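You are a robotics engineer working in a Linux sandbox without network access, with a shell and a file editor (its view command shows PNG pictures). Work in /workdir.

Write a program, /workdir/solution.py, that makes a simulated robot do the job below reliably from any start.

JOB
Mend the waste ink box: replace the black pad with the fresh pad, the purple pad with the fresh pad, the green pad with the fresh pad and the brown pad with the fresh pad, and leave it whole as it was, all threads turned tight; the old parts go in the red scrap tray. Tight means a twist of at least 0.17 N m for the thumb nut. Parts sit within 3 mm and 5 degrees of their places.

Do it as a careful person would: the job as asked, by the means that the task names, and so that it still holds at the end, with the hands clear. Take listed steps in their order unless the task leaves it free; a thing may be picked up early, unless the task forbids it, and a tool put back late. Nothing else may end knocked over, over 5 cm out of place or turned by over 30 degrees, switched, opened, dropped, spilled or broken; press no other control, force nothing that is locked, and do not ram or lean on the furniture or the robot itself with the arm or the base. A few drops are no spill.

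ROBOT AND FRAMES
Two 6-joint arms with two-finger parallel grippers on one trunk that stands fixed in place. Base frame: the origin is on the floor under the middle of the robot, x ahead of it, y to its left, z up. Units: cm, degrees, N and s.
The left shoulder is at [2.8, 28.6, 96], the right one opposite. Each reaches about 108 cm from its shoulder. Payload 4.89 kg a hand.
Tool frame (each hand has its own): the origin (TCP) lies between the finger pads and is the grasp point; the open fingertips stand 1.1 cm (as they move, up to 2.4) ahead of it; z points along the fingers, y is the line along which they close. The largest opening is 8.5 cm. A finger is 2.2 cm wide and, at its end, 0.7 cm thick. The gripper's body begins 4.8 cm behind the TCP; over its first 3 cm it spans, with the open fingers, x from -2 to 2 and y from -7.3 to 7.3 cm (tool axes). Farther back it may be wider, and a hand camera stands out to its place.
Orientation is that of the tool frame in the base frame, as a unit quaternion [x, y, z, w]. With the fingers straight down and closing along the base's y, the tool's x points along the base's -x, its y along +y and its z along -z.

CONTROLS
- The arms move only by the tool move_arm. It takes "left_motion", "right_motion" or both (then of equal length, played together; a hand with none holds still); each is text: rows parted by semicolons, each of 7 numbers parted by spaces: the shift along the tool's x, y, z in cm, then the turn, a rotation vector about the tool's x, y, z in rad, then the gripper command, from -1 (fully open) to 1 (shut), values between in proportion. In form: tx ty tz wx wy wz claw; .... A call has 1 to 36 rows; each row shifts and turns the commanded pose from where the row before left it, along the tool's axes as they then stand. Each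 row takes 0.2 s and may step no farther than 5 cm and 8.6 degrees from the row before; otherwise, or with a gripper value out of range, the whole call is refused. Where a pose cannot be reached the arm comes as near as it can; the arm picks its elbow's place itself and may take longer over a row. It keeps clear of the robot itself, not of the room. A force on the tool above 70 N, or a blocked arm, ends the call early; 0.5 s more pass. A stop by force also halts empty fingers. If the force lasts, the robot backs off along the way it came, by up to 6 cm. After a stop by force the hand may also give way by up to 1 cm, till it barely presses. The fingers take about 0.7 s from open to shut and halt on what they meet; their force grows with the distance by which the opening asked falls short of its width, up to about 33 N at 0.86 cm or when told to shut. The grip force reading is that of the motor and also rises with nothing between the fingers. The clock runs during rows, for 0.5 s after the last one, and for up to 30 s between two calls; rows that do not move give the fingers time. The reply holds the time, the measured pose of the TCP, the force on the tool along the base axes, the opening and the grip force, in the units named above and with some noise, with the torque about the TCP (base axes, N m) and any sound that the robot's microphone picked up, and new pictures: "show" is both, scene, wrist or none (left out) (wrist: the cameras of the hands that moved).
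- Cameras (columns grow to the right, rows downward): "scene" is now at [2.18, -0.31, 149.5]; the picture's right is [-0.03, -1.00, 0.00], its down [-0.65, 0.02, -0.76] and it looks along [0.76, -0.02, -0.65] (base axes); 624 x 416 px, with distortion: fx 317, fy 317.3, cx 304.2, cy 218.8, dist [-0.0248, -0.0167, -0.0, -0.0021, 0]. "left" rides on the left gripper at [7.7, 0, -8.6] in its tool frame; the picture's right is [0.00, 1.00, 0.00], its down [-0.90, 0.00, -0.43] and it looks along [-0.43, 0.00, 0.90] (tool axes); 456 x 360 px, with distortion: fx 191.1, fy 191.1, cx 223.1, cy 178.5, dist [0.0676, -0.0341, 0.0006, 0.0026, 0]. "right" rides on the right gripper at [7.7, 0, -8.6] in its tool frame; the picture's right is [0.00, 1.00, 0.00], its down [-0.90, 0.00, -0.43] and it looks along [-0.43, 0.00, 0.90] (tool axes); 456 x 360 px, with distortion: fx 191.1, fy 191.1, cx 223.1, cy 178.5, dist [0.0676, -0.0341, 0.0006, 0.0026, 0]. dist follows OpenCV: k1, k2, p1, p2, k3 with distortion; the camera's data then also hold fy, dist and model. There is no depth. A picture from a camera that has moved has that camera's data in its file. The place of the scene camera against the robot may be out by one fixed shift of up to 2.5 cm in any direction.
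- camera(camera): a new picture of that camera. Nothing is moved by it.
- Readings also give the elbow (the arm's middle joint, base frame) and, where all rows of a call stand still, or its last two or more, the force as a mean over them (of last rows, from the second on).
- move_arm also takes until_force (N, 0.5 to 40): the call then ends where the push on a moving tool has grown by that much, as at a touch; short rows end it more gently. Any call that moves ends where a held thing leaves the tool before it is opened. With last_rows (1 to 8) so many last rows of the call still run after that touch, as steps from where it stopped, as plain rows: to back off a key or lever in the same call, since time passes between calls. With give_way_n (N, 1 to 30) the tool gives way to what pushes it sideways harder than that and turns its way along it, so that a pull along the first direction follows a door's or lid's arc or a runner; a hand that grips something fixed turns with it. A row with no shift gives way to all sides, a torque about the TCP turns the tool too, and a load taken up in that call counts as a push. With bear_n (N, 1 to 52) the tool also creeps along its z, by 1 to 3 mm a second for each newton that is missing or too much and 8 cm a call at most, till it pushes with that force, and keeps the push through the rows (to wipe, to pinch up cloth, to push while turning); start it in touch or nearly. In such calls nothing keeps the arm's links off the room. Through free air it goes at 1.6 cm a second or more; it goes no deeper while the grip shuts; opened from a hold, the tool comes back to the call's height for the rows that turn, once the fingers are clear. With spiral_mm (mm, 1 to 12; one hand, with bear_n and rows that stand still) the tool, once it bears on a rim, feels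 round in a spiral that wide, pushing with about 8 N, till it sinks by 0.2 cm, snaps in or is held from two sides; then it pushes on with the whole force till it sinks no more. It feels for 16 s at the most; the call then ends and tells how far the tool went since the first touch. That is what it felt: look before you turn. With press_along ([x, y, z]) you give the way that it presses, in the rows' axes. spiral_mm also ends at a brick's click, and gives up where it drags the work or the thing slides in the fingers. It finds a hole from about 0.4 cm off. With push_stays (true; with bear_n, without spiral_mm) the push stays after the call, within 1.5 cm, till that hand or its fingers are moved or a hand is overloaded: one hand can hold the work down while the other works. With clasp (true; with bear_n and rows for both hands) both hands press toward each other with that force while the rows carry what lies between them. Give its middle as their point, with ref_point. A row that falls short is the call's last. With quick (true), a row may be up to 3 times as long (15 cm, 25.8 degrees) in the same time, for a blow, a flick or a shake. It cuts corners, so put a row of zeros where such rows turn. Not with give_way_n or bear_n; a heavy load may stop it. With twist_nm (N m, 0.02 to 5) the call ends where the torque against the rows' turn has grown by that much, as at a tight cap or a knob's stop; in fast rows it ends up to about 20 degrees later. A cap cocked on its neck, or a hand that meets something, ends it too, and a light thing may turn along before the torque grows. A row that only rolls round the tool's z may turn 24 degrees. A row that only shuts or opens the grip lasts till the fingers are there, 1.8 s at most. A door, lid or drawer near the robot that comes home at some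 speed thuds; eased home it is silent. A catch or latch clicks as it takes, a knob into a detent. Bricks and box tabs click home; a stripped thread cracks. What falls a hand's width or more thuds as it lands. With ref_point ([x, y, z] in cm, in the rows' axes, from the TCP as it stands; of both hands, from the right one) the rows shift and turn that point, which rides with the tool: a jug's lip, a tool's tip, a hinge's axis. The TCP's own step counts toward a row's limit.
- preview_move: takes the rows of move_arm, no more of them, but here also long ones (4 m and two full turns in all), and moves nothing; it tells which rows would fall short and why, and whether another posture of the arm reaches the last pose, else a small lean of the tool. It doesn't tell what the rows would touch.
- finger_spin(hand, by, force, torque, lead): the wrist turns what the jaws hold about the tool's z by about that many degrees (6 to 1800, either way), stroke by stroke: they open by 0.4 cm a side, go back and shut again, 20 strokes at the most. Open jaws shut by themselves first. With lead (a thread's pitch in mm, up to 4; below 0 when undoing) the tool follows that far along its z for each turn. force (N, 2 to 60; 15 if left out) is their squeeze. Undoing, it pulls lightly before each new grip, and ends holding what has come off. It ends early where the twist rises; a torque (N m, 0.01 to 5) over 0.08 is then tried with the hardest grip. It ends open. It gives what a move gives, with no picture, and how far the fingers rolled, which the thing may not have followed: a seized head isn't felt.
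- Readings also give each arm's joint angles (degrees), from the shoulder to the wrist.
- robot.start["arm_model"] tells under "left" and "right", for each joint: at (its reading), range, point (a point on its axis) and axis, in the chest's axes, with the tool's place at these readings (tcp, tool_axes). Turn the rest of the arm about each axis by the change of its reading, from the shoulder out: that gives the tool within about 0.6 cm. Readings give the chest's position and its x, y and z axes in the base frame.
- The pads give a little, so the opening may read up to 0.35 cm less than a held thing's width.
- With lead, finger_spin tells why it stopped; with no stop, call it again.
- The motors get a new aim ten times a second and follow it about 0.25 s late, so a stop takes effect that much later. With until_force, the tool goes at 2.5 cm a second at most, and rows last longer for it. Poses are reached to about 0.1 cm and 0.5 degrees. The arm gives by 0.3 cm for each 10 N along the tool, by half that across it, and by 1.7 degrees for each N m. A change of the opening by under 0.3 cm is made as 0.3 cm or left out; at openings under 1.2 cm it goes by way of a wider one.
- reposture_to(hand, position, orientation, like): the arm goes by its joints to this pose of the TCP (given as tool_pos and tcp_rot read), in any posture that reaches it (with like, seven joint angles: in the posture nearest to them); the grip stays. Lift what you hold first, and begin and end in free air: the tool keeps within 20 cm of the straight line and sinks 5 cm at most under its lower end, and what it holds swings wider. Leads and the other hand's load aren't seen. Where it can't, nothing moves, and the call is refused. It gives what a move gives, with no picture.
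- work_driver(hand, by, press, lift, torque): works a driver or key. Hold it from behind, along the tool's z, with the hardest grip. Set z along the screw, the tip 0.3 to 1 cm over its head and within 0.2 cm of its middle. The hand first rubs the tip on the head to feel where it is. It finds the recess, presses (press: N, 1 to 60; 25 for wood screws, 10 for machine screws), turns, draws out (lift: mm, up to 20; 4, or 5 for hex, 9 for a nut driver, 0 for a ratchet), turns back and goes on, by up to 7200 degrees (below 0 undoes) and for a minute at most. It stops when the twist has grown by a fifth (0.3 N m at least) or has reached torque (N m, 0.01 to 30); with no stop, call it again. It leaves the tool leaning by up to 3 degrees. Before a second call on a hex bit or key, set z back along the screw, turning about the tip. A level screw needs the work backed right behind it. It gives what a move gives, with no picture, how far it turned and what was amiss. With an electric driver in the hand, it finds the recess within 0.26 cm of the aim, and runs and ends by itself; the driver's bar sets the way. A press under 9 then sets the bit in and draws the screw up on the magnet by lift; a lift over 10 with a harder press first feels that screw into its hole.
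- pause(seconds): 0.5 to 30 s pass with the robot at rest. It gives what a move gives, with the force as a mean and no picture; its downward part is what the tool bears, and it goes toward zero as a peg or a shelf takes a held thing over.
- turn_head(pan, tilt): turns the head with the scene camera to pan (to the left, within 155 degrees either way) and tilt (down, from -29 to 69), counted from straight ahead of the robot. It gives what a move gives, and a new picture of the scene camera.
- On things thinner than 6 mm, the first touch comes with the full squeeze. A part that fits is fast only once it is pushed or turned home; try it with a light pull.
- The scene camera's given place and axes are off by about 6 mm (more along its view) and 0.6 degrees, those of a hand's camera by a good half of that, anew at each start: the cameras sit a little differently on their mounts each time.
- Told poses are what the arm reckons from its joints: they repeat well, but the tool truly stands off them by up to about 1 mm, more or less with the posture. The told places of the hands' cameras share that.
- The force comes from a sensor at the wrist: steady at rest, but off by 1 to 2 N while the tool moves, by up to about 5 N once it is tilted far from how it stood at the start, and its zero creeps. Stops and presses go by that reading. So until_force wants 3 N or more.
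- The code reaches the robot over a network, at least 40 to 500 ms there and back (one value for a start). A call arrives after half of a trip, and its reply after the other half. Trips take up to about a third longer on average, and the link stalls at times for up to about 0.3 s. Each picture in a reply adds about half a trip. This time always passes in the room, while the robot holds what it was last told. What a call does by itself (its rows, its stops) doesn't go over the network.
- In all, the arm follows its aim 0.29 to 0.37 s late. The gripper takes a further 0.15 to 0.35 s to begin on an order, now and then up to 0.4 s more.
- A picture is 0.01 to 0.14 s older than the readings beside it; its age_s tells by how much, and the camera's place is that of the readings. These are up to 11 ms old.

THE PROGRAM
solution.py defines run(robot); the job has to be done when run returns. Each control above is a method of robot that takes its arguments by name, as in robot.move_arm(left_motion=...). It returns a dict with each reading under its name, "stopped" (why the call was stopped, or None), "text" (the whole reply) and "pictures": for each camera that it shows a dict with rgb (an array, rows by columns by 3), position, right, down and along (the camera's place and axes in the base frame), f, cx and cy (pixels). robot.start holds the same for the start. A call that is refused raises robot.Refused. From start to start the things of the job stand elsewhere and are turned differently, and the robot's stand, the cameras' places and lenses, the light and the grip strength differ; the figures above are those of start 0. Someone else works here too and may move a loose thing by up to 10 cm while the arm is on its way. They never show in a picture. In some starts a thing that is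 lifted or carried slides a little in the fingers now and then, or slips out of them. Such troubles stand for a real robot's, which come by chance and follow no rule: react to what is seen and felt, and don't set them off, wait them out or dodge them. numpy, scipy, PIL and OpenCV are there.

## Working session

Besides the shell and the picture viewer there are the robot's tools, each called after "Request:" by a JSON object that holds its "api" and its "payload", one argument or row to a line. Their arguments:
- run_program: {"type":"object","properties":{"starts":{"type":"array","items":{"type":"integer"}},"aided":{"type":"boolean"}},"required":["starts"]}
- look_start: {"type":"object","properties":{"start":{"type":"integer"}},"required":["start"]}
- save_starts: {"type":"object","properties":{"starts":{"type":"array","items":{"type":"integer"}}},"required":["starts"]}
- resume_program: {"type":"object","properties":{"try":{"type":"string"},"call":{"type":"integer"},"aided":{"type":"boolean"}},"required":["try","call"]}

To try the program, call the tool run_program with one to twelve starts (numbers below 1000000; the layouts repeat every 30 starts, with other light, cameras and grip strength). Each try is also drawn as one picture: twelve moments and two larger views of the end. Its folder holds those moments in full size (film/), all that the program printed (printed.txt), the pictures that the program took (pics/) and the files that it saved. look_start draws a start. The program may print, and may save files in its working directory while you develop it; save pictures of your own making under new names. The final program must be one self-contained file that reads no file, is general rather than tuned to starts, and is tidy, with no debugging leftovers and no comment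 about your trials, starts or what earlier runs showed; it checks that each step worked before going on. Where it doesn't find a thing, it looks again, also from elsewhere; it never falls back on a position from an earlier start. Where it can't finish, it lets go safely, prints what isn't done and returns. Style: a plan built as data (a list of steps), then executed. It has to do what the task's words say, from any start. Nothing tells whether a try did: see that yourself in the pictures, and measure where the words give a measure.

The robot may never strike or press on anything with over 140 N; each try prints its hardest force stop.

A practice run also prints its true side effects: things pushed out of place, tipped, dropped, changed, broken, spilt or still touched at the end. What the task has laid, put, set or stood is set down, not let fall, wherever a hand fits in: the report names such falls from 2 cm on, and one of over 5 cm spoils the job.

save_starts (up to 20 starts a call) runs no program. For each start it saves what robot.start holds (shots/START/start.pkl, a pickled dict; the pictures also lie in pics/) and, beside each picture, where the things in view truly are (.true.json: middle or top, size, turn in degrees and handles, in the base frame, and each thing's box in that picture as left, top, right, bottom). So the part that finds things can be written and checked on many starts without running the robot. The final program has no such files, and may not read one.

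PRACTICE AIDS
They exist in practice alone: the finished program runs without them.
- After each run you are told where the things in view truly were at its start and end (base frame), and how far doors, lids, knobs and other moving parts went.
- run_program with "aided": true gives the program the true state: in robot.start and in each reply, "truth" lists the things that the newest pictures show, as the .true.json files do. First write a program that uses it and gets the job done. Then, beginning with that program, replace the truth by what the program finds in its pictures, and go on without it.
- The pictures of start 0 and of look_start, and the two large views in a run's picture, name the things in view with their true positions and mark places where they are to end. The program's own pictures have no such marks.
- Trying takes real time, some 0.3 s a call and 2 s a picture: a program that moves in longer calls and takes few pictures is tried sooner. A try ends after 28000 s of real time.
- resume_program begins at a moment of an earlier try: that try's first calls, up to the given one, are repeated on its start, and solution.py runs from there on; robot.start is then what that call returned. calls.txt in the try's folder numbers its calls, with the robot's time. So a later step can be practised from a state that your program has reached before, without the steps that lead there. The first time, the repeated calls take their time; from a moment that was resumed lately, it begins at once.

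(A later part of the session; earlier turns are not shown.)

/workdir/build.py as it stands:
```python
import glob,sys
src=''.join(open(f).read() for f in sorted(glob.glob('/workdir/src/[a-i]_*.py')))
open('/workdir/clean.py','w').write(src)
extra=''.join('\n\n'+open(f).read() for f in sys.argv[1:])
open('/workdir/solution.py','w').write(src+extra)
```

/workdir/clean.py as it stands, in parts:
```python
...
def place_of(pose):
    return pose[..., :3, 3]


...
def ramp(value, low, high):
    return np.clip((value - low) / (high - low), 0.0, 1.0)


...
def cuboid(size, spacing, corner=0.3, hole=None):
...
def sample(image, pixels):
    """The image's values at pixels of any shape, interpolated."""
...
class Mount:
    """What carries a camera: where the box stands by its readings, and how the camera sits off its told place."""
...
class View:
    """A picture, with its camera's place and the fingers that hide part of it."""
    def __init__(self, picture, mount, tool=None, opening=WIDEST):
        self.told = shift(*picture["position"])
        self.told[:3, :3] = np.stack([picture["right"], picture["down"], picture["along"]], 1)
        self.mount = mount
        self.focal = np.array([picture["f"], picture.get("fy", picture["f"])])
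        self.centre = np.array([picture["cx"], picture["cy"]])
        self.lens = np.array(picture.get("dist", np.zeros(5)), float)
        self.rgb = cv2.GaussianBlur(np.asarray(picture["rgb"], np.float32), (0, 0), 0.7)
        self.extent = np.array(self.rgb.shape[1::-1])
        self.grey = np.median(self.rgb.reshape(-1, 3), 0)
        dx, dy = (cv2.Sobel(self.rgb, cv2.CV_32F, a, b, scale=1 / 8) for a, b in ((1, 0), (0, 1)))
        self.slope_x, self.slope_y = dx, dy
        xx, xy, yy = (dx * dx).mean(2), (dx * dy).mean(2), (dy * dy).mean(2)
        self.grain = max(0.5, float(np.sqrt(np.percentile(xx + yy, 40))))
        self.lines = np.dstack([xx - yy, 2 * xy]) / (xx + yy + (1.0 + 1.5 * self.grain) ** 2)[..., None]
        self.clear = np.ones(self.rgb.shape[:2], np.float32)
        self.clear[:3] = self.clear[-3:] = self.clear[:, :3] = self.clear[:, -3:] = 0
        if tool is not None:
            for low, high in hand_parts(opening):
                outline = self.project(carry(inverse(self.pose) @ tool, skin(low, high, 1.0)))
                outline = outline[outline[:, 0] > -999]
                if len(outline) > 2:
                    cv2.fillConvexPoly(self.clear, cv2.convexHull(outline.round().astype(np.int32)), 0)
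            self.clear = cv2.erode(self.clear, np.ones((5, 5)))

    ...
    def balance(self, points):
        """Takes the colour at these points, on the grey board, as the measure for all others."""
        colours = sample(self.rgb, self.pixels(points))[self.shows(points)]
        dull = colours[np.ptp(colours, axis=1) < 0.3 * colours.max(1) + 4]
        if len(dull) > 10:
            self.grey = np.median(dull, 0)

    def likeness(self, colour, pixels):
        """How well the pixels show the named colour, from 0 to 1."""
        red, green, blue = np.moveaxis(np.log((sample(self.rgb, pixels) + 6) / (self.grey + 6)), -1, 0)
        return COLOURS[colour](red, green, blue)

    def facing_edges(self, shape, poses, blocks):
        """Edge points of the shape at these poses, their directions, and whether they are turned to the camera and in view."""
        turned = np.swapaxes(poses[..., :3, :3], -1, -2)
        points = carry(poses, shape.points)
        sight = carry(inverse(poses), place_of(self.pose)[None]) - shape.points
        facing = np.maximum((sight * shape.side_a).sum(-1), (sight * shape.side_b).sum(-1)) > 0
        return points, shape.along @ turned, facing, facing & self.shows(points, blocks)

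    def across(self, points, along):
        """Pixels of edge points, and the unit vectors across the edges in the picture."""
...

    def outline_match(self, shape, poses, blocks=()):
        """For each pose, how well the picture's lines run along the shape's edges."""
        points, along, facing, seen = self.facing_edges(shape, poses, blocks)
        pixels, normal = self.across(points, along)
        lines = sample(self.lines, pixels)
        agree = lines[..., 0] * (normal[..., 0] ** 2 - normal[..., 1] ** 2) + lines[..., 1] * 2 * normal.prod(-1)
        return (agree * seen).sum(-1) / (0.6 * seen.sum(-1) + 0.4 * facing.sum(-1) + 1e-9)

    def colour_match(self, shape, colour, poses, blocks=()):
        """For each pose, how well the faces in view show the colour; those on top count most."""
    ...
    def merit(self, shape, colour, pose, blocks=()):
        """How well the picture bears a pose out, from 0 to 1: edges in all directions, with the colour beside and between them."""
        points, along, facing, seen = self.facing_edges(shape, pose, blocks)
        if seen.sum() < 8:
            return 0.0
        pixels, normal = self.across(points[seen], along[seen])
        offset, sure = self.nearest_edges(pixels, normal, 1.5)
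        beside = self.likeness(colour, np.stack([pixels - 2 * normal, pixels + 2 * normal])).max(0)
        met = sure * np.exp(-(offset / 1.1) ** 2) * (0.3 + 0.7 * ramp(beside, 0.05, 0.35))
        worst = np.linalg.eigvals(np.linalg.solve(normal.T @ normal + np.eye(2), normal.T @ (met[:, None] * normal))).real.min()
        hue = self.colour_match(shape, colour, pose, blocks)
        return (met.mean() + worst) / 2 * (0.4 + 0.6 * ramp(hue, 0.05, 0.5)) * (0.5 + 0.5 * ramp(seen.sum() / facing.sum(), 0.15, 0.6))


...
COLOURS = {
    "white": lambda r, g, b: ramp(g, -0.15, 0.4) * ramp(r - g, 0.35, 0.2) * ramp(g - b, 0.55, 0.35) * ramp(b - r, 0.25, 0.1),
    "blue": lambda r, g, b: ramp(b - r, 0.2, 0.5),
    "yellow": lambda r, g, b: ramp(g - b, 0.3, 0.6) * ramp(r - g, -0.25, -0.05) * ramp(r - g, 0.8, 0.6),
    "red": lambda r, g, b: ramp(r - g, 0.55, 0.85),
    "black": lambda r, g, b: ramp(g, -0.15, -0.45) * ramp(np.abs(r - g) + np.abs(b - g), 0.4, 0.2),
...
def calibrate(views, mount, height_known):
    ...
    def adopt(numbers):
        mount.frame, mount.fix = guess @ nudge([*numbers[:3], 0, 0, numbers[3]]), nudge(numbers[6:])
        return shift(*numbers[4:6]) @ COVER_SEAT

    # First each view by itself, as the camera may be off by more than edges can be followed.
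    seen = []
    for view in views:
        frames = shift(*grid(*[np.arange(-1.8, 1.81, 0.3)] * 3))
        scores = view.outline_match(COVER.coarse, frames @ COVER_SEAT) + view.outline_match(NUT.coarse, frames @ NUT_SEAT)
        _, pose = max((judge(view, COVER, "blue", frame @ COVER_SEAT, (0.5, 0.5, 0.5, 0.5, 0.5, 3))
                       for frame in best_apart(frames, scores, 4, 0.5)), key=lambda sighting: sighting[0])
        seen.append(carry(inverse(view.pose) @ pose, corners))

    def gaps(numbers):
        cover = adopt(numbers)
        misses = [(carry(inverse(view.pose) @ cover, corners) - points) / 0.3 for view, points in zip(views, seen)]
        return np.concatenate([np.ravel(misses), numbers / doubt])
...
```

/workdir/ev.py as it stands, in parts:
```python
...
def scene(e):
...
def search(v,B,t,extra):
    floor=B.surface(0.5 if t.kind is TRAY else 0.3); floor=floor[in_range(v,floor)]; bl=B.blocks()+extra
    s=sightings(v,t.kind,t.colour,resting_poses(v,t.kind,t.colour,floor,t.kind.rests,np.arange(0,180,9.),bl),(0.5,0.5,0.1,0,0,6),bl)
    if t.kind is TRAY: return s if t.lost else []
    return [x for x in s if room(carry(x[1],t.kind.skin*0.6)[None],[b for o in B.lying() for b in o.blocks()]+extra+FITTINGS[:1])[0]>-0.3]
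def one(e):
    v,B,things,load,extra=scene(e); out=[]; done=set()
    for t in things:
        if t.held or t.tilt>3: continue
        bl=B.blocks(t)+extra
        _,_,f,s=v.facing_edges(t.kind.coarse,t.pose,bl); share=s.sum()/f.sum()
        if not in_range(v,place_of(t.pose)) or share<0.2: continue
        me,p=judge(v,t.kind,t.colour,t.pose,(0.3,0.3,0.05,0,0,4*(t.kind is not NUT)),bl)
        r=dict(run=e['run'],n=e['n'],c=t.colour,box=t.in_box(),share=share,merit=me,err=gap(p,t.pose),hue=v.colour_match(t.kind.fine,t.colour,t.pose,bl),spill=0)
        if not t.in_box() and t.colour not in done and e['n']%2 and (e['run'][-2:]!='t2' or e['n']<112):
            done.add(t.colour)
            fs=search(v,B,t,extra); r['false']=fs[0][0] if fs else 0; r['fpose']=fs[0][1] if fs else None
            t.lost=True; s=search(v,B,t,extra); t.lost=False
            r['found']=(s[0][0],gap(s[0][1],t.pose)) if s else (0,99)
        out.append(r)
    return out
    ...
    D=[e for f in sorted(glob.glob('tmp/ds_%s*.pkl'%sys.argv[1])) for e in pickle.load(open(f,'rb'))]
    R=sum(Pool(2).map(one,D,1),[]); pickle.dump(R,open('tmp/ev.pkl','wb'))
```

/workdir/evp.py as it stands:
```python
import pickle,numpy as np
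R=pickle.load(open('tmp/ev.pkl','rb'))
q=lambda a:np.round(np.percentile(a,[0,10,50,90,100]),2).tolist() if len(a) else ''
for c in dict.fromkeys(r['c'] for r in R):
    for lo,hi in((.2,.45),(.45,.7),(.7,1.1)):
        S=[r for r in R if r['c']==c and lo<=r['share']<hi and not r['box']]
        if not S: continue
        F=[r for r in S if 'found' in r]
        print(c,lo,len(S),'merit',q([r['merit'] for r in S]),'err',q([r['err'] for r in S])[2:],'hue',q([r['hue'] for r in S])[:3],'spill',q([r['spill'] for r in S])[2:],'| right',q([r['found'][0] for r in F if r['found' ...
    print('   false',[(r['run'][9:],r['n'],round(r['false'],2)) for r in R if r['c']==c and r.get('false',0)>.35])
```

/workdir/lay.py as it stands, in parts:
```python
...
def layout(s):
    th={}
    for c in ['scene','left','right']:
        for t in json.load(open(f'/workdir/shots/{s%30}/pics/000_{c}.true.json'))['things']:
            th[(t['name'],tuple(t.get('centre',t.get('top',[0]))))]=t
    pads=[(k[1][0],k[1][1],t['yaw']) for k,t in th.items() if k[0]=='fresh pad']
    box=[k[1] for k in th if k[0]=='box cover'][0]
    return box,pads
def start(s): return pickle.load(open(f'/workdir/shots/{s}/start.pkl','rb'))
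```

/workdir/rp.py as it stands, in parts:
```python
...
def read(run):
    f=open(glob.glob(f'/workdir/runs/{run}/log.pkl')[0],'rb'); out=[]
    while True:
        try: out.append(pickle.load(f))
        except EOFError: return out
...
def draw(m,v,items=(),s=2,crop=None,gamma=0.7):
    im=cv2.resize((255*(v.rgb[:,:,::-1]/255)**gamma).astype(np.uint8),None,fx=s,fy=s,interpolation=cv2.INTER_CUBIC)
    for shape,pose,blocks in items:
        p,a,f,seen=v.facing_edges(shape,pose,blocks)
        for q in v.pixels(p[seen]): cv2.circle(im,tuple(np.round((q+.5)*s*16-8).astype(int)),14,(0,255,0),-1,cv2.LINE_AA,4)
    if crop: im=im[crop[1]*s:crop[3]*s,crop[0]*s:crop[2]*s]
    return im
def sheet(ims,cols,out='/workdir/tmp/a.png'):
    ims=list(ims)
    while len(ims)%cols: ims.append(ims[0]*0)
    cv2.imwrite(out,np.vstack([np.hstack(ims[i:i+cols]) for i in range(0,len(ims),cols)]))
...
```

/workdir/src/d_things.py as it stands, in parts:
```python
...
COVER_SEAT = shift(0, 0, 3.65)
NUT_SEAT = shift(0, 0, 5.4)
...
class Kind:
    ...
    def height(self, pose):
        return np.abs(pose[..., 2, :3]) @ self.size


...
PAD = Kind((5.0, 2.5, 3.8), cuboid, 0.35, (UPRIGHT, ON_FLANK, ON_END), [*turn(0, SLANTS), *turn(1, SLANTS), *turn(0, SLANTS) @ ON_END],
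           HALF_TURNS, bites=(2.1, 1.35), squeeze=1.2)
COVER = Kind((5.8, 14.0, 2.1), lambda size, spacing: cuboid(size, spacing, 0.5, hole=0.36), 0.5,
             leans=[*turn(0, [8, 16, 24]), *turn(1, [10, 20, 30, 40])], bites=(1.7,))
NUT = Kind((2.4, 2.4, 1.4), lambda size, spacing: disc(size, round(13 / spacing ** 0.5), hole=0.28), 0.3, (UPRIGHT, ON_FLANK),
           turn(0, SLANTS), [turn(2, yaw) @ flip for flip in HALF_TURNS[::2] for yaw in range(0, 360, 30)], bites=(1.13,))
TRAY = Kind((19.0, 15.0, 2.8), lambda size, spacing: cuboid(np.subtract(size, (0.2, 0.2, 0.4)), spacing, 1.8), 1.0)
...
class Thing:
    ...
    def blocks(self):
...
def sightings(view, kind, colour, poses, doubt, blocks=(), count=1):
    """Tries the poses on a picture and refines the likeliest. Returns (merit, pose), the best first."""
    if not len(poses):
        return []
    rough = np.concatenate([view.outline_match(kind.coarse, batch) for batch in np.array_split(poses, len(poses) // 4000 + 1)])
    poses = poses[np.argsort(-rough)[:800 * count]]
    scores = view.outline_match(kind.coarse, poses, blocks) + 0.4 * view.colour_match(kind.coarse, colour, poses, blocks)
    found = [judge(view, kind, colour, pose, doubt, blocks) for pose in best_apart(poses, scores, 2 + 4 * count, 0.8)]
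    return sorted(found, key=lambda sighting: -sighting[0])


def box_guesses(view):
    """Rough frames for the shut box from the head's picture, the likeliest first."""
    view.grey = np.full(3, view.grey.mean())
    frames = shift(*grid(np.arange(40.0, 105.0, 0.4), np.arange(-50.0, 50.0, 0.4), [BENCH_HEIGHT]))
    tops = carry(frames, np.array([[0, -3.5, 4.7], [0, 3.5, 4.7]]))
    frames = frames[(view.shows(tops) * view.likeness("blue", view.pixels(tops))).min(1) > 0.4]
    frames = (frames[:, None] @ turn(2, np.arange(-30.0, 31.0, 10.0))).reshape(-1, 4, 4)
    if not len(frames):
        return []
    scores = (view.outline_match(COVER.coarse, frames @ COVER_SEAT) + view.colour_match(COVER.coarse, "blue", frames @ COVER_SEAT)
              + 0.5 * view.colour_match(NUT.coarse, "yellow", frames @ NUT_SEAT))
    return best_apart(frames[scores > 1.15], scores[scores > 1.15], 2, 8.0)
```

View /workdir/tmp/a.png

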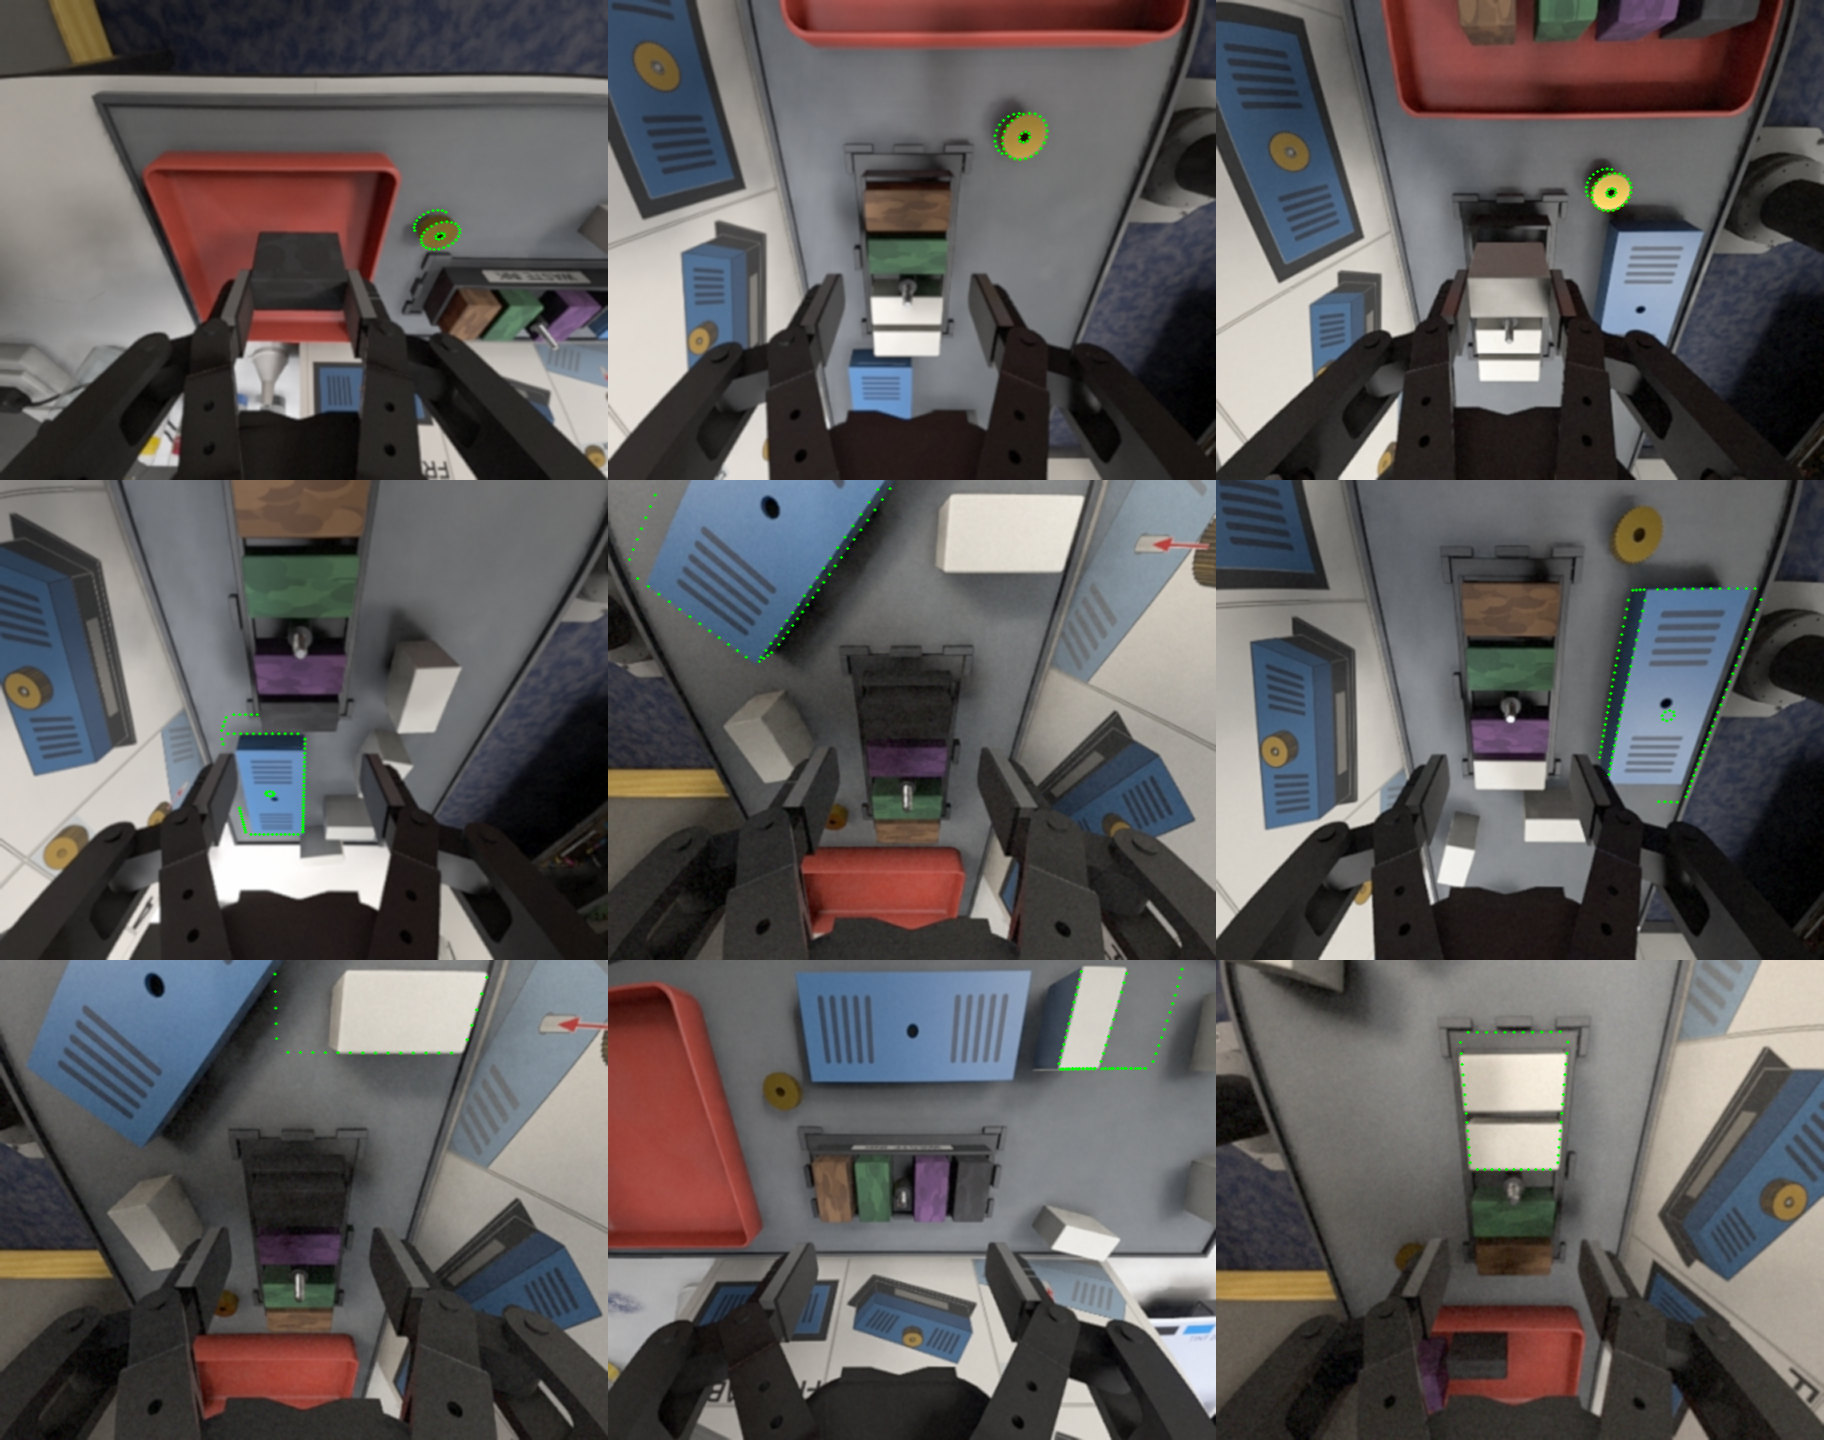

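```bash
cd /workdir && cat > ev5.py <<'E'
import sys,rp,clean
from ev import *
R=pickle.load(open('tmp/ev.pkl','rb')); ims=[]
L=[r for r in R if not r['box'] and r['share']>.6 and r['merit']<.36]
print([(r['c'],r['run'][9:],r['n'],round(float(r['merit']),2),round(float(r['hue']),2)) for r in L])
for r in L[::max(1,len(L)//9)][:9]:
    e=[e for e in pickle.load(open('tmp/ds_%s.pkl'%r['run'],'rb')) if e['n']==r['n']][0]
    v,B,things,load,extra=scene(e); c=r['c']
    im=rp.draw(clean,v,[(t.kind.coarse,t.pose,B.blocks(t)+extra) for t in things if t.colour==c and not t.held],s=1.33333334)
    cv2.putText(im,'%s %s %d %.2f'%(c,r['run'][9:],r['n'],r['merit']),(3,16),0,.6,(0,255,255),1); ims.append(im)
rp.sheet(ims,3)
E
python3 ev5.py
```

```text
[('white', '7', 88, 0.35, 0.88), ('black', '7', 116, 0.32, 0.69), ('black', '7', 137, 0.13, 0.2), ('black', '7', 146, 0.33, 0.59), ('white', '7', 174, 0.29, 0.93), ('white', '7', 179, 0.35, 0.91), ('black', '7', 187, 0.27, 0.44), ('black', '7', 215, 0.08, 0.0), ('green', '7', 215, 0.25, 0.69), ('black', '7', 220, 0.07, 0.0), ('green', '7', 220, 0.17, 0.27), ('black', '7', 222, 0.34, 0.9), ('black', '7', 235, 0.35, 0.81), ('black', '7', 248, 0.36, 0.9)]
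```

View /workdir/tmp/a.png

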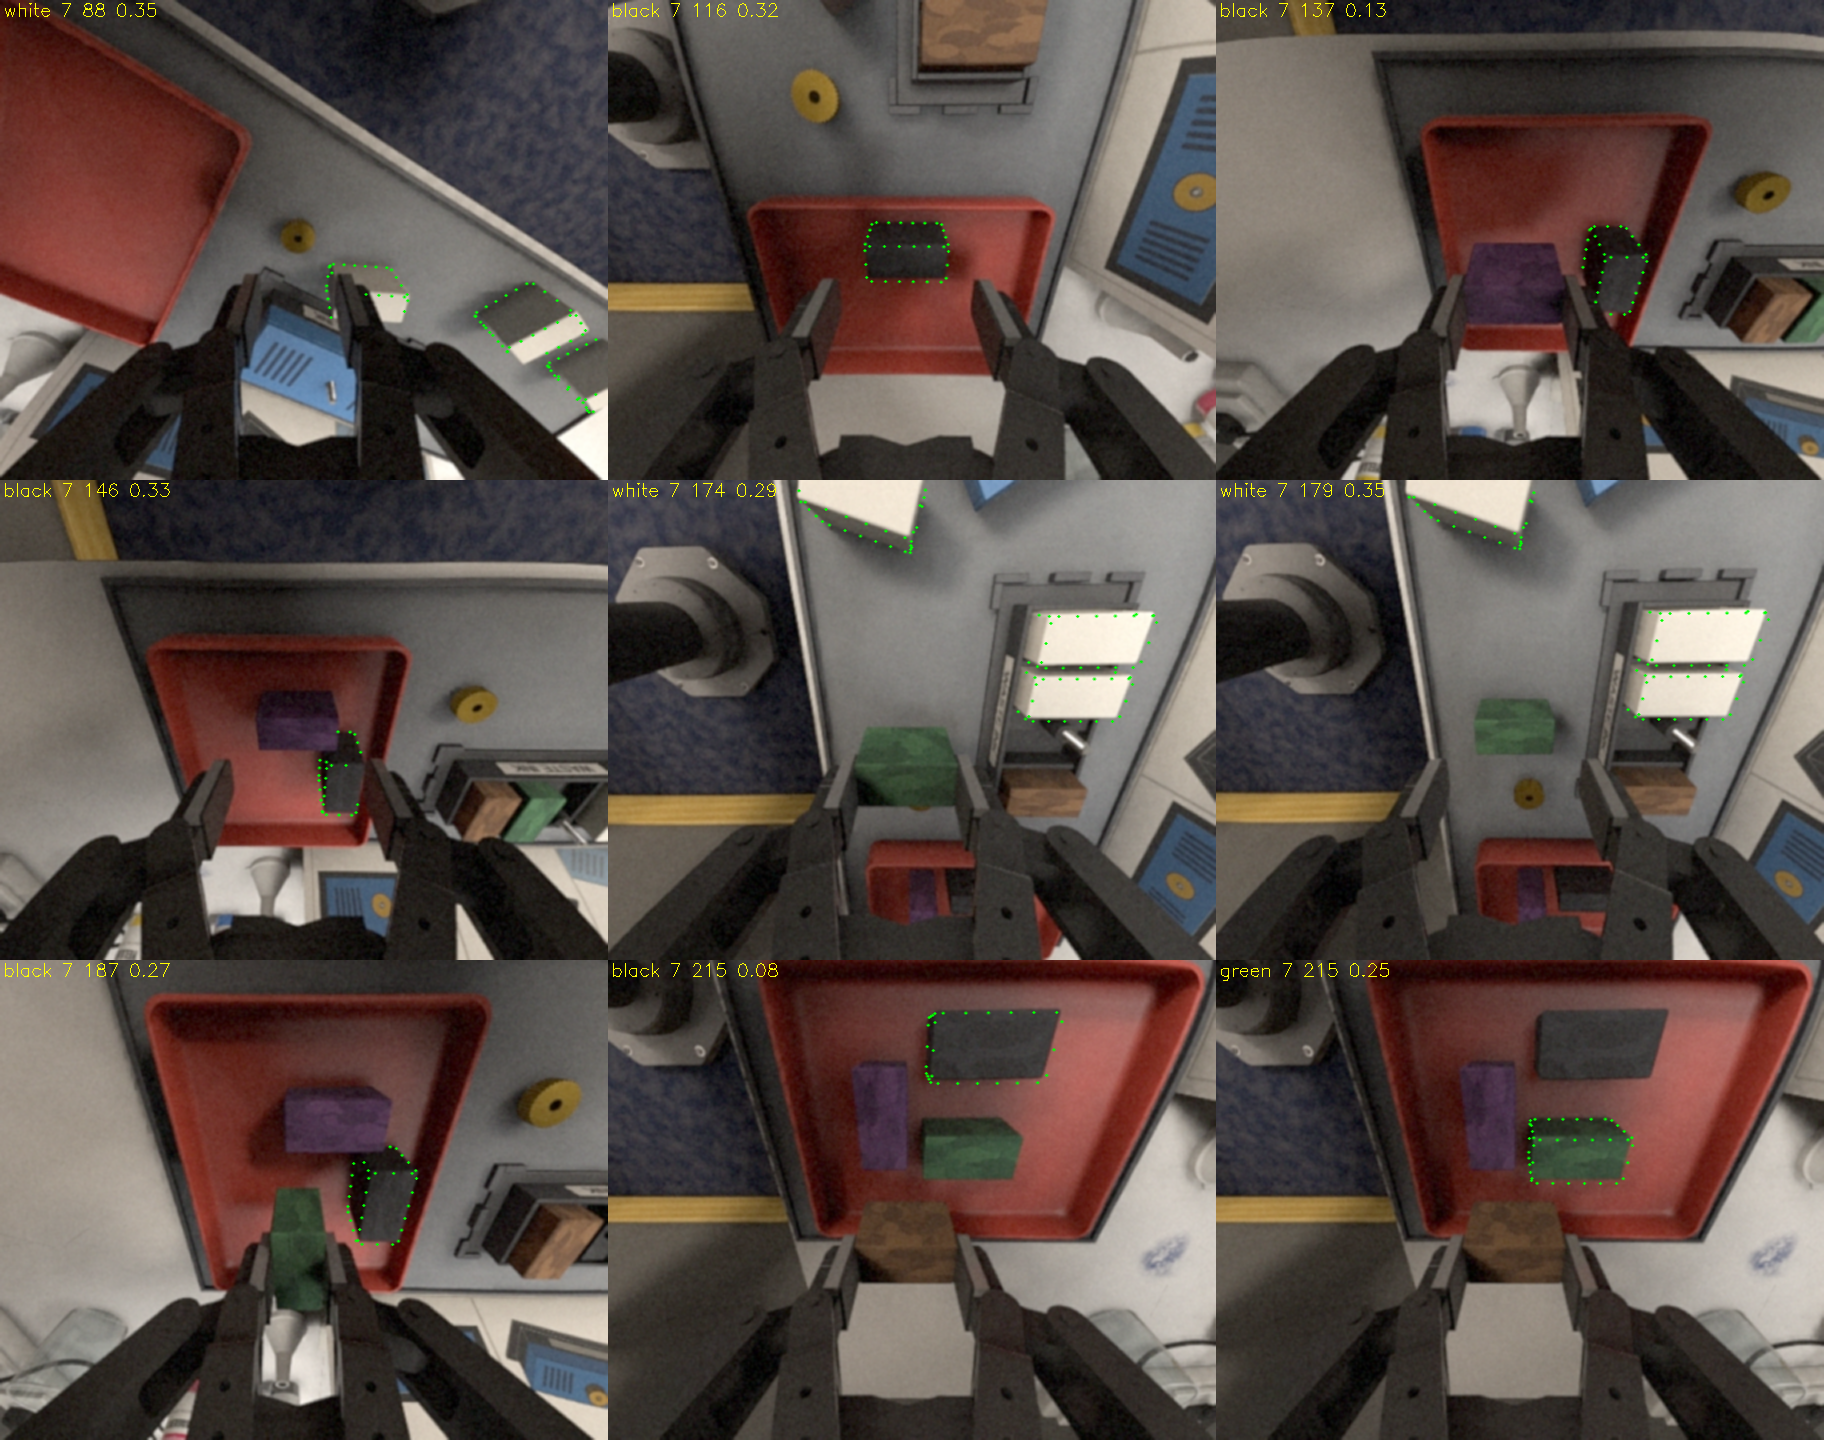

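```bash
cd /workdir && python3 - <<'E'
def sub(f,a,b,n=1):
    s=open(f).read(); assert s.count(a)==n,(f,a,s.count(a)); open(f,'w').write(s.replace(a,b))
f='src/c_vision.py'
sub(f,'''        self.grey = np.median(self.rgb.reshape(-1, 3), 0)
''','''        self.grey, self.tints = np.full(3, np.median(self.rgb)), {}
''')
sub(f,'''        dull = colours[np.ptp(colours, axis=1) < 0.3 * colours.max(1) + 4]
        if len(dull) > 10:
            self.grey = np.median(dull, 0)

    def likeness(self, colour, pixels):
        """How well the pixels show the named colour, from 0 to 1."""
        red, green, blue = np.moveaxis(np.log((sample(self.rgb, pixels) + 6) / (self.grey + 6)), -1, 0)
        return COLOURS[colour](red, green, blue)
''','''        dull = colours[np.ptp(colours, axis=1) < 0.3 * colours.max(1) + 4]
        if len(dull) > 10:
            self.grey = np.median(dull, 0) + 1
        self.grey *= max(1.0, 0.42 * np.percentile(self.rgb, 95) / self.grey.mean())     # the board may lie in shadow

    def tint(self, colour):
        """Two maps from 0 to 1: how well each pixel shows the named colour, and whether it lies next to it."""
        if colour not in self.tints:
            shown = COLOURS[colour](*np.moveaxis(np.log((self.rgb + 6) / (self.grey + 6)), -1, 0)).astype(np.float32)
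            self.tints[colour] = shown, ramp(cv2.dilate(cv2.blur(shown, (2, 2)), np.ones((5, 5))), 0.05, 0.4)
        return self.tints[colour]

    def likeness(self, colour, pixels):
        return sample(self.tint(colour)[0], pixels)

    def adjoins(self, colour, pixels):
        return 0.3 + 0.7 * sample(self.tint(colour)[1], pixels)
''')
sub(f,'''    def outline_match(self, shape, poses, blocks=()):''','''    def outline_match(self, shape, colour, poses, blocks=()):''')
sub(f,'''        return (agree * seen).sum(-1) /''','''        return (agree * self.adjoins(colour, pixels) * seen).sum(-1) /''')
sub(f,'''        beside = self.likeness(colour, np.stack([pixels - 2 * normal, pixels + 2 * normal])).max(0)
        met = sure * np.exp(-(offset / 1.1) ** 2) * (0.3 + 0.7 * ramp(beside, 0.05, 0.35))
''','''        met = sure * np.exp(-(offset / 1.1) ** 2) * self.adjoins(colour, pixels)
''')
f='src/d_things.py'
sub(f,'''    rough = np.concatenate([view.outline_match(kind.coarse, batch) for batch in np.array_split(poses, len(poses) // 4000 + 1)])''','''    batches = np.array_split(poses, len(poses) // 4000 + 1)
    rough = np.concatenate([view.outline_match(kind.coarse, colour, batch) for batch in batches])''')
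sub(f,"view.outline_match(kind.coarse, poses, blocks) + 0.4","view.outline_match(kind.coarse, colour, poses, blocks) + 0.4")
sub(f,"    view.grey = np.full(3, view.grey.mean())\n","")
sub(f,'''    scores = (view.outline_match(COVER.coarse, frames @ COVER_SEAT) + view.colour_match(COVER.coarse, "blue", frames @ COVER_SEAT)
''','''    covers = frames @ COVER_SEAT
    scores = (view.outline_match(COVER.coarse, "blue", covers) + view.colour_match(COVER.coarse, "blue", covers)
''')
sub('src/e_calib.py','''        scores = view.outline_match(COVER.coarse, frames @ COVER_SEAT) + view.outline_match(NUT.coarse, frames @ NUT_SEAT)''','''        scores = (view.outline_match(COVER.coarse, "blue", frames @ COVER_SEAT)
                  + view.outline_match(NUT.coarse, "yellow", frames @ NUT_SEAT))''')
# evaluation: elevated hypotheses pay
sub('ev.py',"    if t.kind is TRAY: return s","    s=sorted([(m-0.15*(p[2,3]-t.kind.height(p)/2>1.0),p) for m,p in s],key=lambda x:-x[0])\n    if t.kind is TRAY: return s")
sub('ev.py',"fs=search(v,B,t,extra); r","fs=search(v,B,t,extra) if t.colour in('white','black') else []; r")
E
python3 build.py; cat > ev6.py <<'E'
from clean import *
from lay import *
for n in range(30):
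    b,_=layout(n); g=box_guesses(View(start(n)['pictures']['scene'],Mount()))
    print(n,[np.round(place_of(f)[:2]-b[:2],1).tolist() for f in g],end=' ')
E
python3 ev6.py; echo; time python3 ev.py 010 && python3 evp.py | sed 's/np.float64//g; s/spill[^|]*|/|/'
```

```text
0 [[-0.7, 1.4], [-1.5, 1.8]] 1 [[2.7, -1.4], [2.7, -1.4]] 2 [[0.9, 1.2], [0.9, 0.8]] 3 [[0.3, 0.8], [0.3, 0.4]] 4 [[2.5, -1.0], [2.1, -1.0]] 5 [[1.3, 1.0], [0.9, 1.4]] 6 [[2.9, -1.4], [2.1, -1.4]] 7 [[1.7, -0.4], [0.9, -0.8]] 8 [[2.7, -0.2], [2.3, -0.2]] 9 [[1.3, -1.2], [0.9, -0.8]] 10 [[2.9, 0.4], [2.1, -0.4]] 11 [[3.9, 2.2], [3.9, 2.6]] 12 [[0.9, 1.8]] 13 [[0.5, -2.0], [0.1, -1.6]] 14 [[1.3, -0.2], [0.9, -0.2]] 15 [[1.1, -0.8], [1.1, -0.8]] 16 [[2.1, -0.2], [1.7, 0.2]] 17 [[2.7, -2.8], [2.3, -2.0]] 18 [[-1.1, -1.4], [-1.5, -1.8]] 19 [[3.5, 1.2], [3.1, 0.8]] 20 [[-0.1, 0.8], [-0.9, 0.4]] 21 [[-0.7, 0.8], [-1.1, 1.2]] 22 [[-0.5, 0.8], [-0.5, 0.8]] 23 [[2.5, 1.2], [2.1, 0.4]] 24 [[3.7, -0.4], [3.3, -0.4]] 25 [[1.3, -0.6], [0.9, -0.2]] 26 [[0.9, 0.4], [0.5, 0.8]] 27 [[2.1, 0.8], [1.7, 1.2]] 28 [[0.1, 0.4], [0.1, -0.0]] 29 [[0.7, 1.6], [0.3, 1.2]] 
white 0.2 12 merit [0.05, 0.06, 0.29, 0.59, 0.61] err [0.12, 0.17, 0.29] hue [0.0, 0.0, 0.41] | right  wrong [('0', 91, (0.61), (1.7)), ('0', 135, (0.4), (1.6)), ('7', 161, (0.37), (13.9))]
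white 0.45 21 merit [0.26, 0.27, 0.5, 0.74, 0.8] err [0.08, 0.19, 0.27] hue [0.25, 0.26, 0.7] | right [0.53, 0.57, 0.72] wrong [('0', 107, (0.41), (6.7)), ('0', 133, (0.38), (6.7))]
white 0.7 205 merit [0.1, 0.51, 0.62, 0.71, 0.91] err [0.11, 0.18, 0.23] hue [0.02, 0.79, 0.86] | right [0.51, 0.55, 0.71] wrong [('0', 97, (0.51), (1.2)), ('7', 159, (0.5), (2.6))]
   false [('0', 107, (0.41)), ('0', 133, (0.4)), ('0', 135, (0.38)), ('16', 103, (0.35)), ('2', 83, (0.44)), ('2', 103, (0.39)), ('2', 107, (0.39)), ('2', 109, (0.39)), ('7', 161, (0.37))]
blue 0.2 8 merit [0.13, 0.43, 0.6, 0.76, 0.77] err [0.09, 0.21, 0.31] hue [0.54, 0.55, 0.68] | right  wrong [('16', 165, (0.56), (5.7))]
blue 0.45 18 merit [0.52, 0.54, 0.75, 0.88, 0.93] err [0.1, 0.21, 0.28] hue [0.37, 0.46, 0.88] | right [0.54, 0.56, 0.74] wrong []
blue 0.7 64 merit [0.62, 0.73, 0.88, 0.91, 0.93] err [0.09, 0.19, 0.23] hue [0.39, 0.65, 0.97] | right [0.62, 0.71, 0.81] wrong []
   false []
yellow 0.2 4 merit [0.19, 0.26, 0.43, 0.44, 0.45] err [0.1, 0.13, 0.13] hue [0.68, 0.7, 0.76] | right [0.45, 0.45, 0.45] wrong [('2', 107, (0.49), (1.1))]
yellow 0.45 13 merit [0.3, 0.36, 0.55, 0.6, 0.61] err [0.13, 0.15, 0.16] hue [0.82, 0.86, 0.98] | right [0.34, 0.34, 0.34] wrong [('7', 161, (0.36), (1.0))]
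yellow 0.7 130 merit [0.43, 0.55, 0.65, 0.71, 0.81] err [0.09, 0.15, 0.21] hue [0.87, 0.97, 0.99] | right [0.45, 0.55, 0.63] wrong []
   false []
red 0.2 8 merit [0.0, 0.23, 0.45, 0.65, 0.67] err [0.15, 0.26, 0.42] hue [0.0, 0.44, 0.91] | right [0.32, 0.33, 0.35] wrong [('16', 185, (0.43), (0.9)), ('16', 219, (0.51), (0.9))]
red 0.45 29 merit [0.32, 0.42, 0.57, 0.81, 0.89] err [0.15, 0.38, 0.44] hue [0.56, 0.7, 0.96] | right [0.48, 0.56, 0.7] wrong [('0', 83, (0.57), (2.8)), ('16', 83, (0.46), (1.1)), ('16', 225, (0.42), (0.9)), ('16', 271, (0.55), (0.9)), ('7', 83, (0.49), (2.5)), ('7', 215, (0.56), (2.3))]
red 0.7 84 merit [0.44, 0.5, 0.58, 0.68, 0.93] err [0.13, 0.23, 0.32] hue [0.53, 0.73, 0.98] | right [0.57, 0.61, 0.66] wrong [('0', 115, (0.43), (2.7)), ('7', 111, (0.44), (1.4)), ('7', 137, (0.48), (7.0)), ('7', 141, (0.5), (7.7)), ('7', 169, (0.38), (3.3)), ('7', 289, (0.38), (3.0))]
   false []
black 0.2 7 merit [0.33, 0.34, 0.43, 0.5, 0.53] err [0.13, 0.23, 0.25] hue [0.55, 0.56, 0.63] | right [0.37, 0.37, 0.37] wrong [('7', 169, (0.36), (15.3)), ('7', 269, (0.59), (2.2))]
black 0.45 15 merit [0.28, 0.32, 0.46, 0.65, 0.76] err [0.19, 0.23, 0.24] hue [0.65, 0.76, 0.93] | right [0.3, 0.36, 0.48] wrong [('7', 243, (0.63), (2.2))]
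black 0.7 25 merit [0.08, 0.4, 0.61, 0.71, 0.79] err [0.07, 0.15, 0.18] hue [0.01, 0.75, 0.98] | right [0.42, 0.51, 0.66] wrong [('0', 199, (0.37), (15.7))]
   false [('0', 167, (0.37)), ('0', 199, (0.37)), ('16', 139, (0.38)), ('16', 165, (0.43)), ('7', 167, (0.37)), ('7', 169, (0.36))]
purple 0.2 6 merit [0.41, 0.44, 0.49, 0.52, 0.52] err [0.1, 0.13, 0.14] hue [0.67, 0.67, 0.78] | right  wrong []
purple 0.45 3 merit [0.49, 0.49, 0.5, 0.7, 0.75] err [0.11, 0.13, 0.13] hue [0.85, 0.88, 1.0] | right [0.51, 0.51, 0.51] wrong []
purple 0.7 21 merit [0.41, 0.48, 0.62, 0.75, 0.89] err [0.15, 0.19, 0.23] hue [0.97, 0.98, 1.0] | right [0.45, 0.52, 0.76] wrong []
   false []
green 0.2 5 merit [0.3, 0.34, 0.42, 0.45, 0.48] err [0.19, 0.24, 0.25] hue [0.45, 0.46, 0.74] | right [0.5, 0.5, 0.5] wrong []
green 0.45 6 merit [0.32, 0.35, 0.43, 0.68, 0.72] err [0.18, 0.25, 0.25] hue [0.34, 0.39, 0.51] | right  wrong []
green 0.7 13 merit [0.15, 0.38, 0.57, 0.64, 0.65] err [0.11, 0.23, 0.24] hue [0.17, 0.69, 0.93] | right [0.47, 0.53, 0.65] wrong []
   false []
brown 0.2 4 merit [0.3, 0.3, 0.4, 0.52, 0.54] err [0.21, 0.24, 0.24] hue [0.93, 0.94, 0.95] | right  wrong []
brown 0.45 5 merit [0.58, 0.59, 0.64, 0.66, 0.66] err [0.04, 0.05, 0.05] hue [0.79, 0.8, 0.95] | right [0.63, 0.63, 0.63] wrong []
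brown 0.7 2 merit [0.37, 0.4, 0.52, 0.64, 0.67] err [0.14, 0.17, 0.18] hue [0.41, 0.43, 0.51] | right [0.7, 0.7, 0.7] wrong []
   false []
real	4m38.420s
user	8m43.932s
sys	0m7.465s
```

```bash
cd /workdir && python3 - <<'E'
def sub(f,a,b,n=1):
    s=open(f).read(); assert s.count(a)==n,(f,a,s.count(a)); open(f,'w').write(s.replace(a,b))
f='src/c_vision.py'
sub(f,'''        self.grey *= max(1.0, 0.42 * np.percentile(self.rgb, 95) / self.grey.mean())     # the board may lie in shadow
''','')
sub(f,'''            shown = COLOURS[colour](*np.moveaxis(np.log((self.rgb + 6) / (self.grey + 6)), -1, 0)).astype(np.float32)
''','''            shade = max(1.0, 0.42 * np.percentile(self.rgb, 95) / self.grey.mean())     # a board in shadow is no measure for black
            grey = self.grey * (shade if colour == "black" else 1.0)
            shown = COLOURS[colour](*np.moveaxis(np.log((self.rgb + 6) / (grey + 6)), -1, 0)).astype(np.float32)
''')
E
python3 build.py; cat > ev7.py <<'E'
import sys,rp,clean
from ev import *
D=[e for f in sorted(glob.glob('tmp/ds_010*.pkl')) for e in pickle.load(open(f,'rb')) if e['load']=='white']
ims=[]
for e in D[::max(1,len(D)//8)][:8]:
    v,B,things,load,extra=scene(e)
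    size=PAD.size.copy(); size[np.abs(e['hold'][1,:3]).argmax()]=e['width']
    v.clear[:]=1
    im=rp.draw(clean,v,[(cuboid(size,.5),load.pose,[])],s=4,crop=(165,140,285,260)); ims.append(im)
rp.sheet(ims,4)
E
python3 ev7.py
```

```text
(no output)
```

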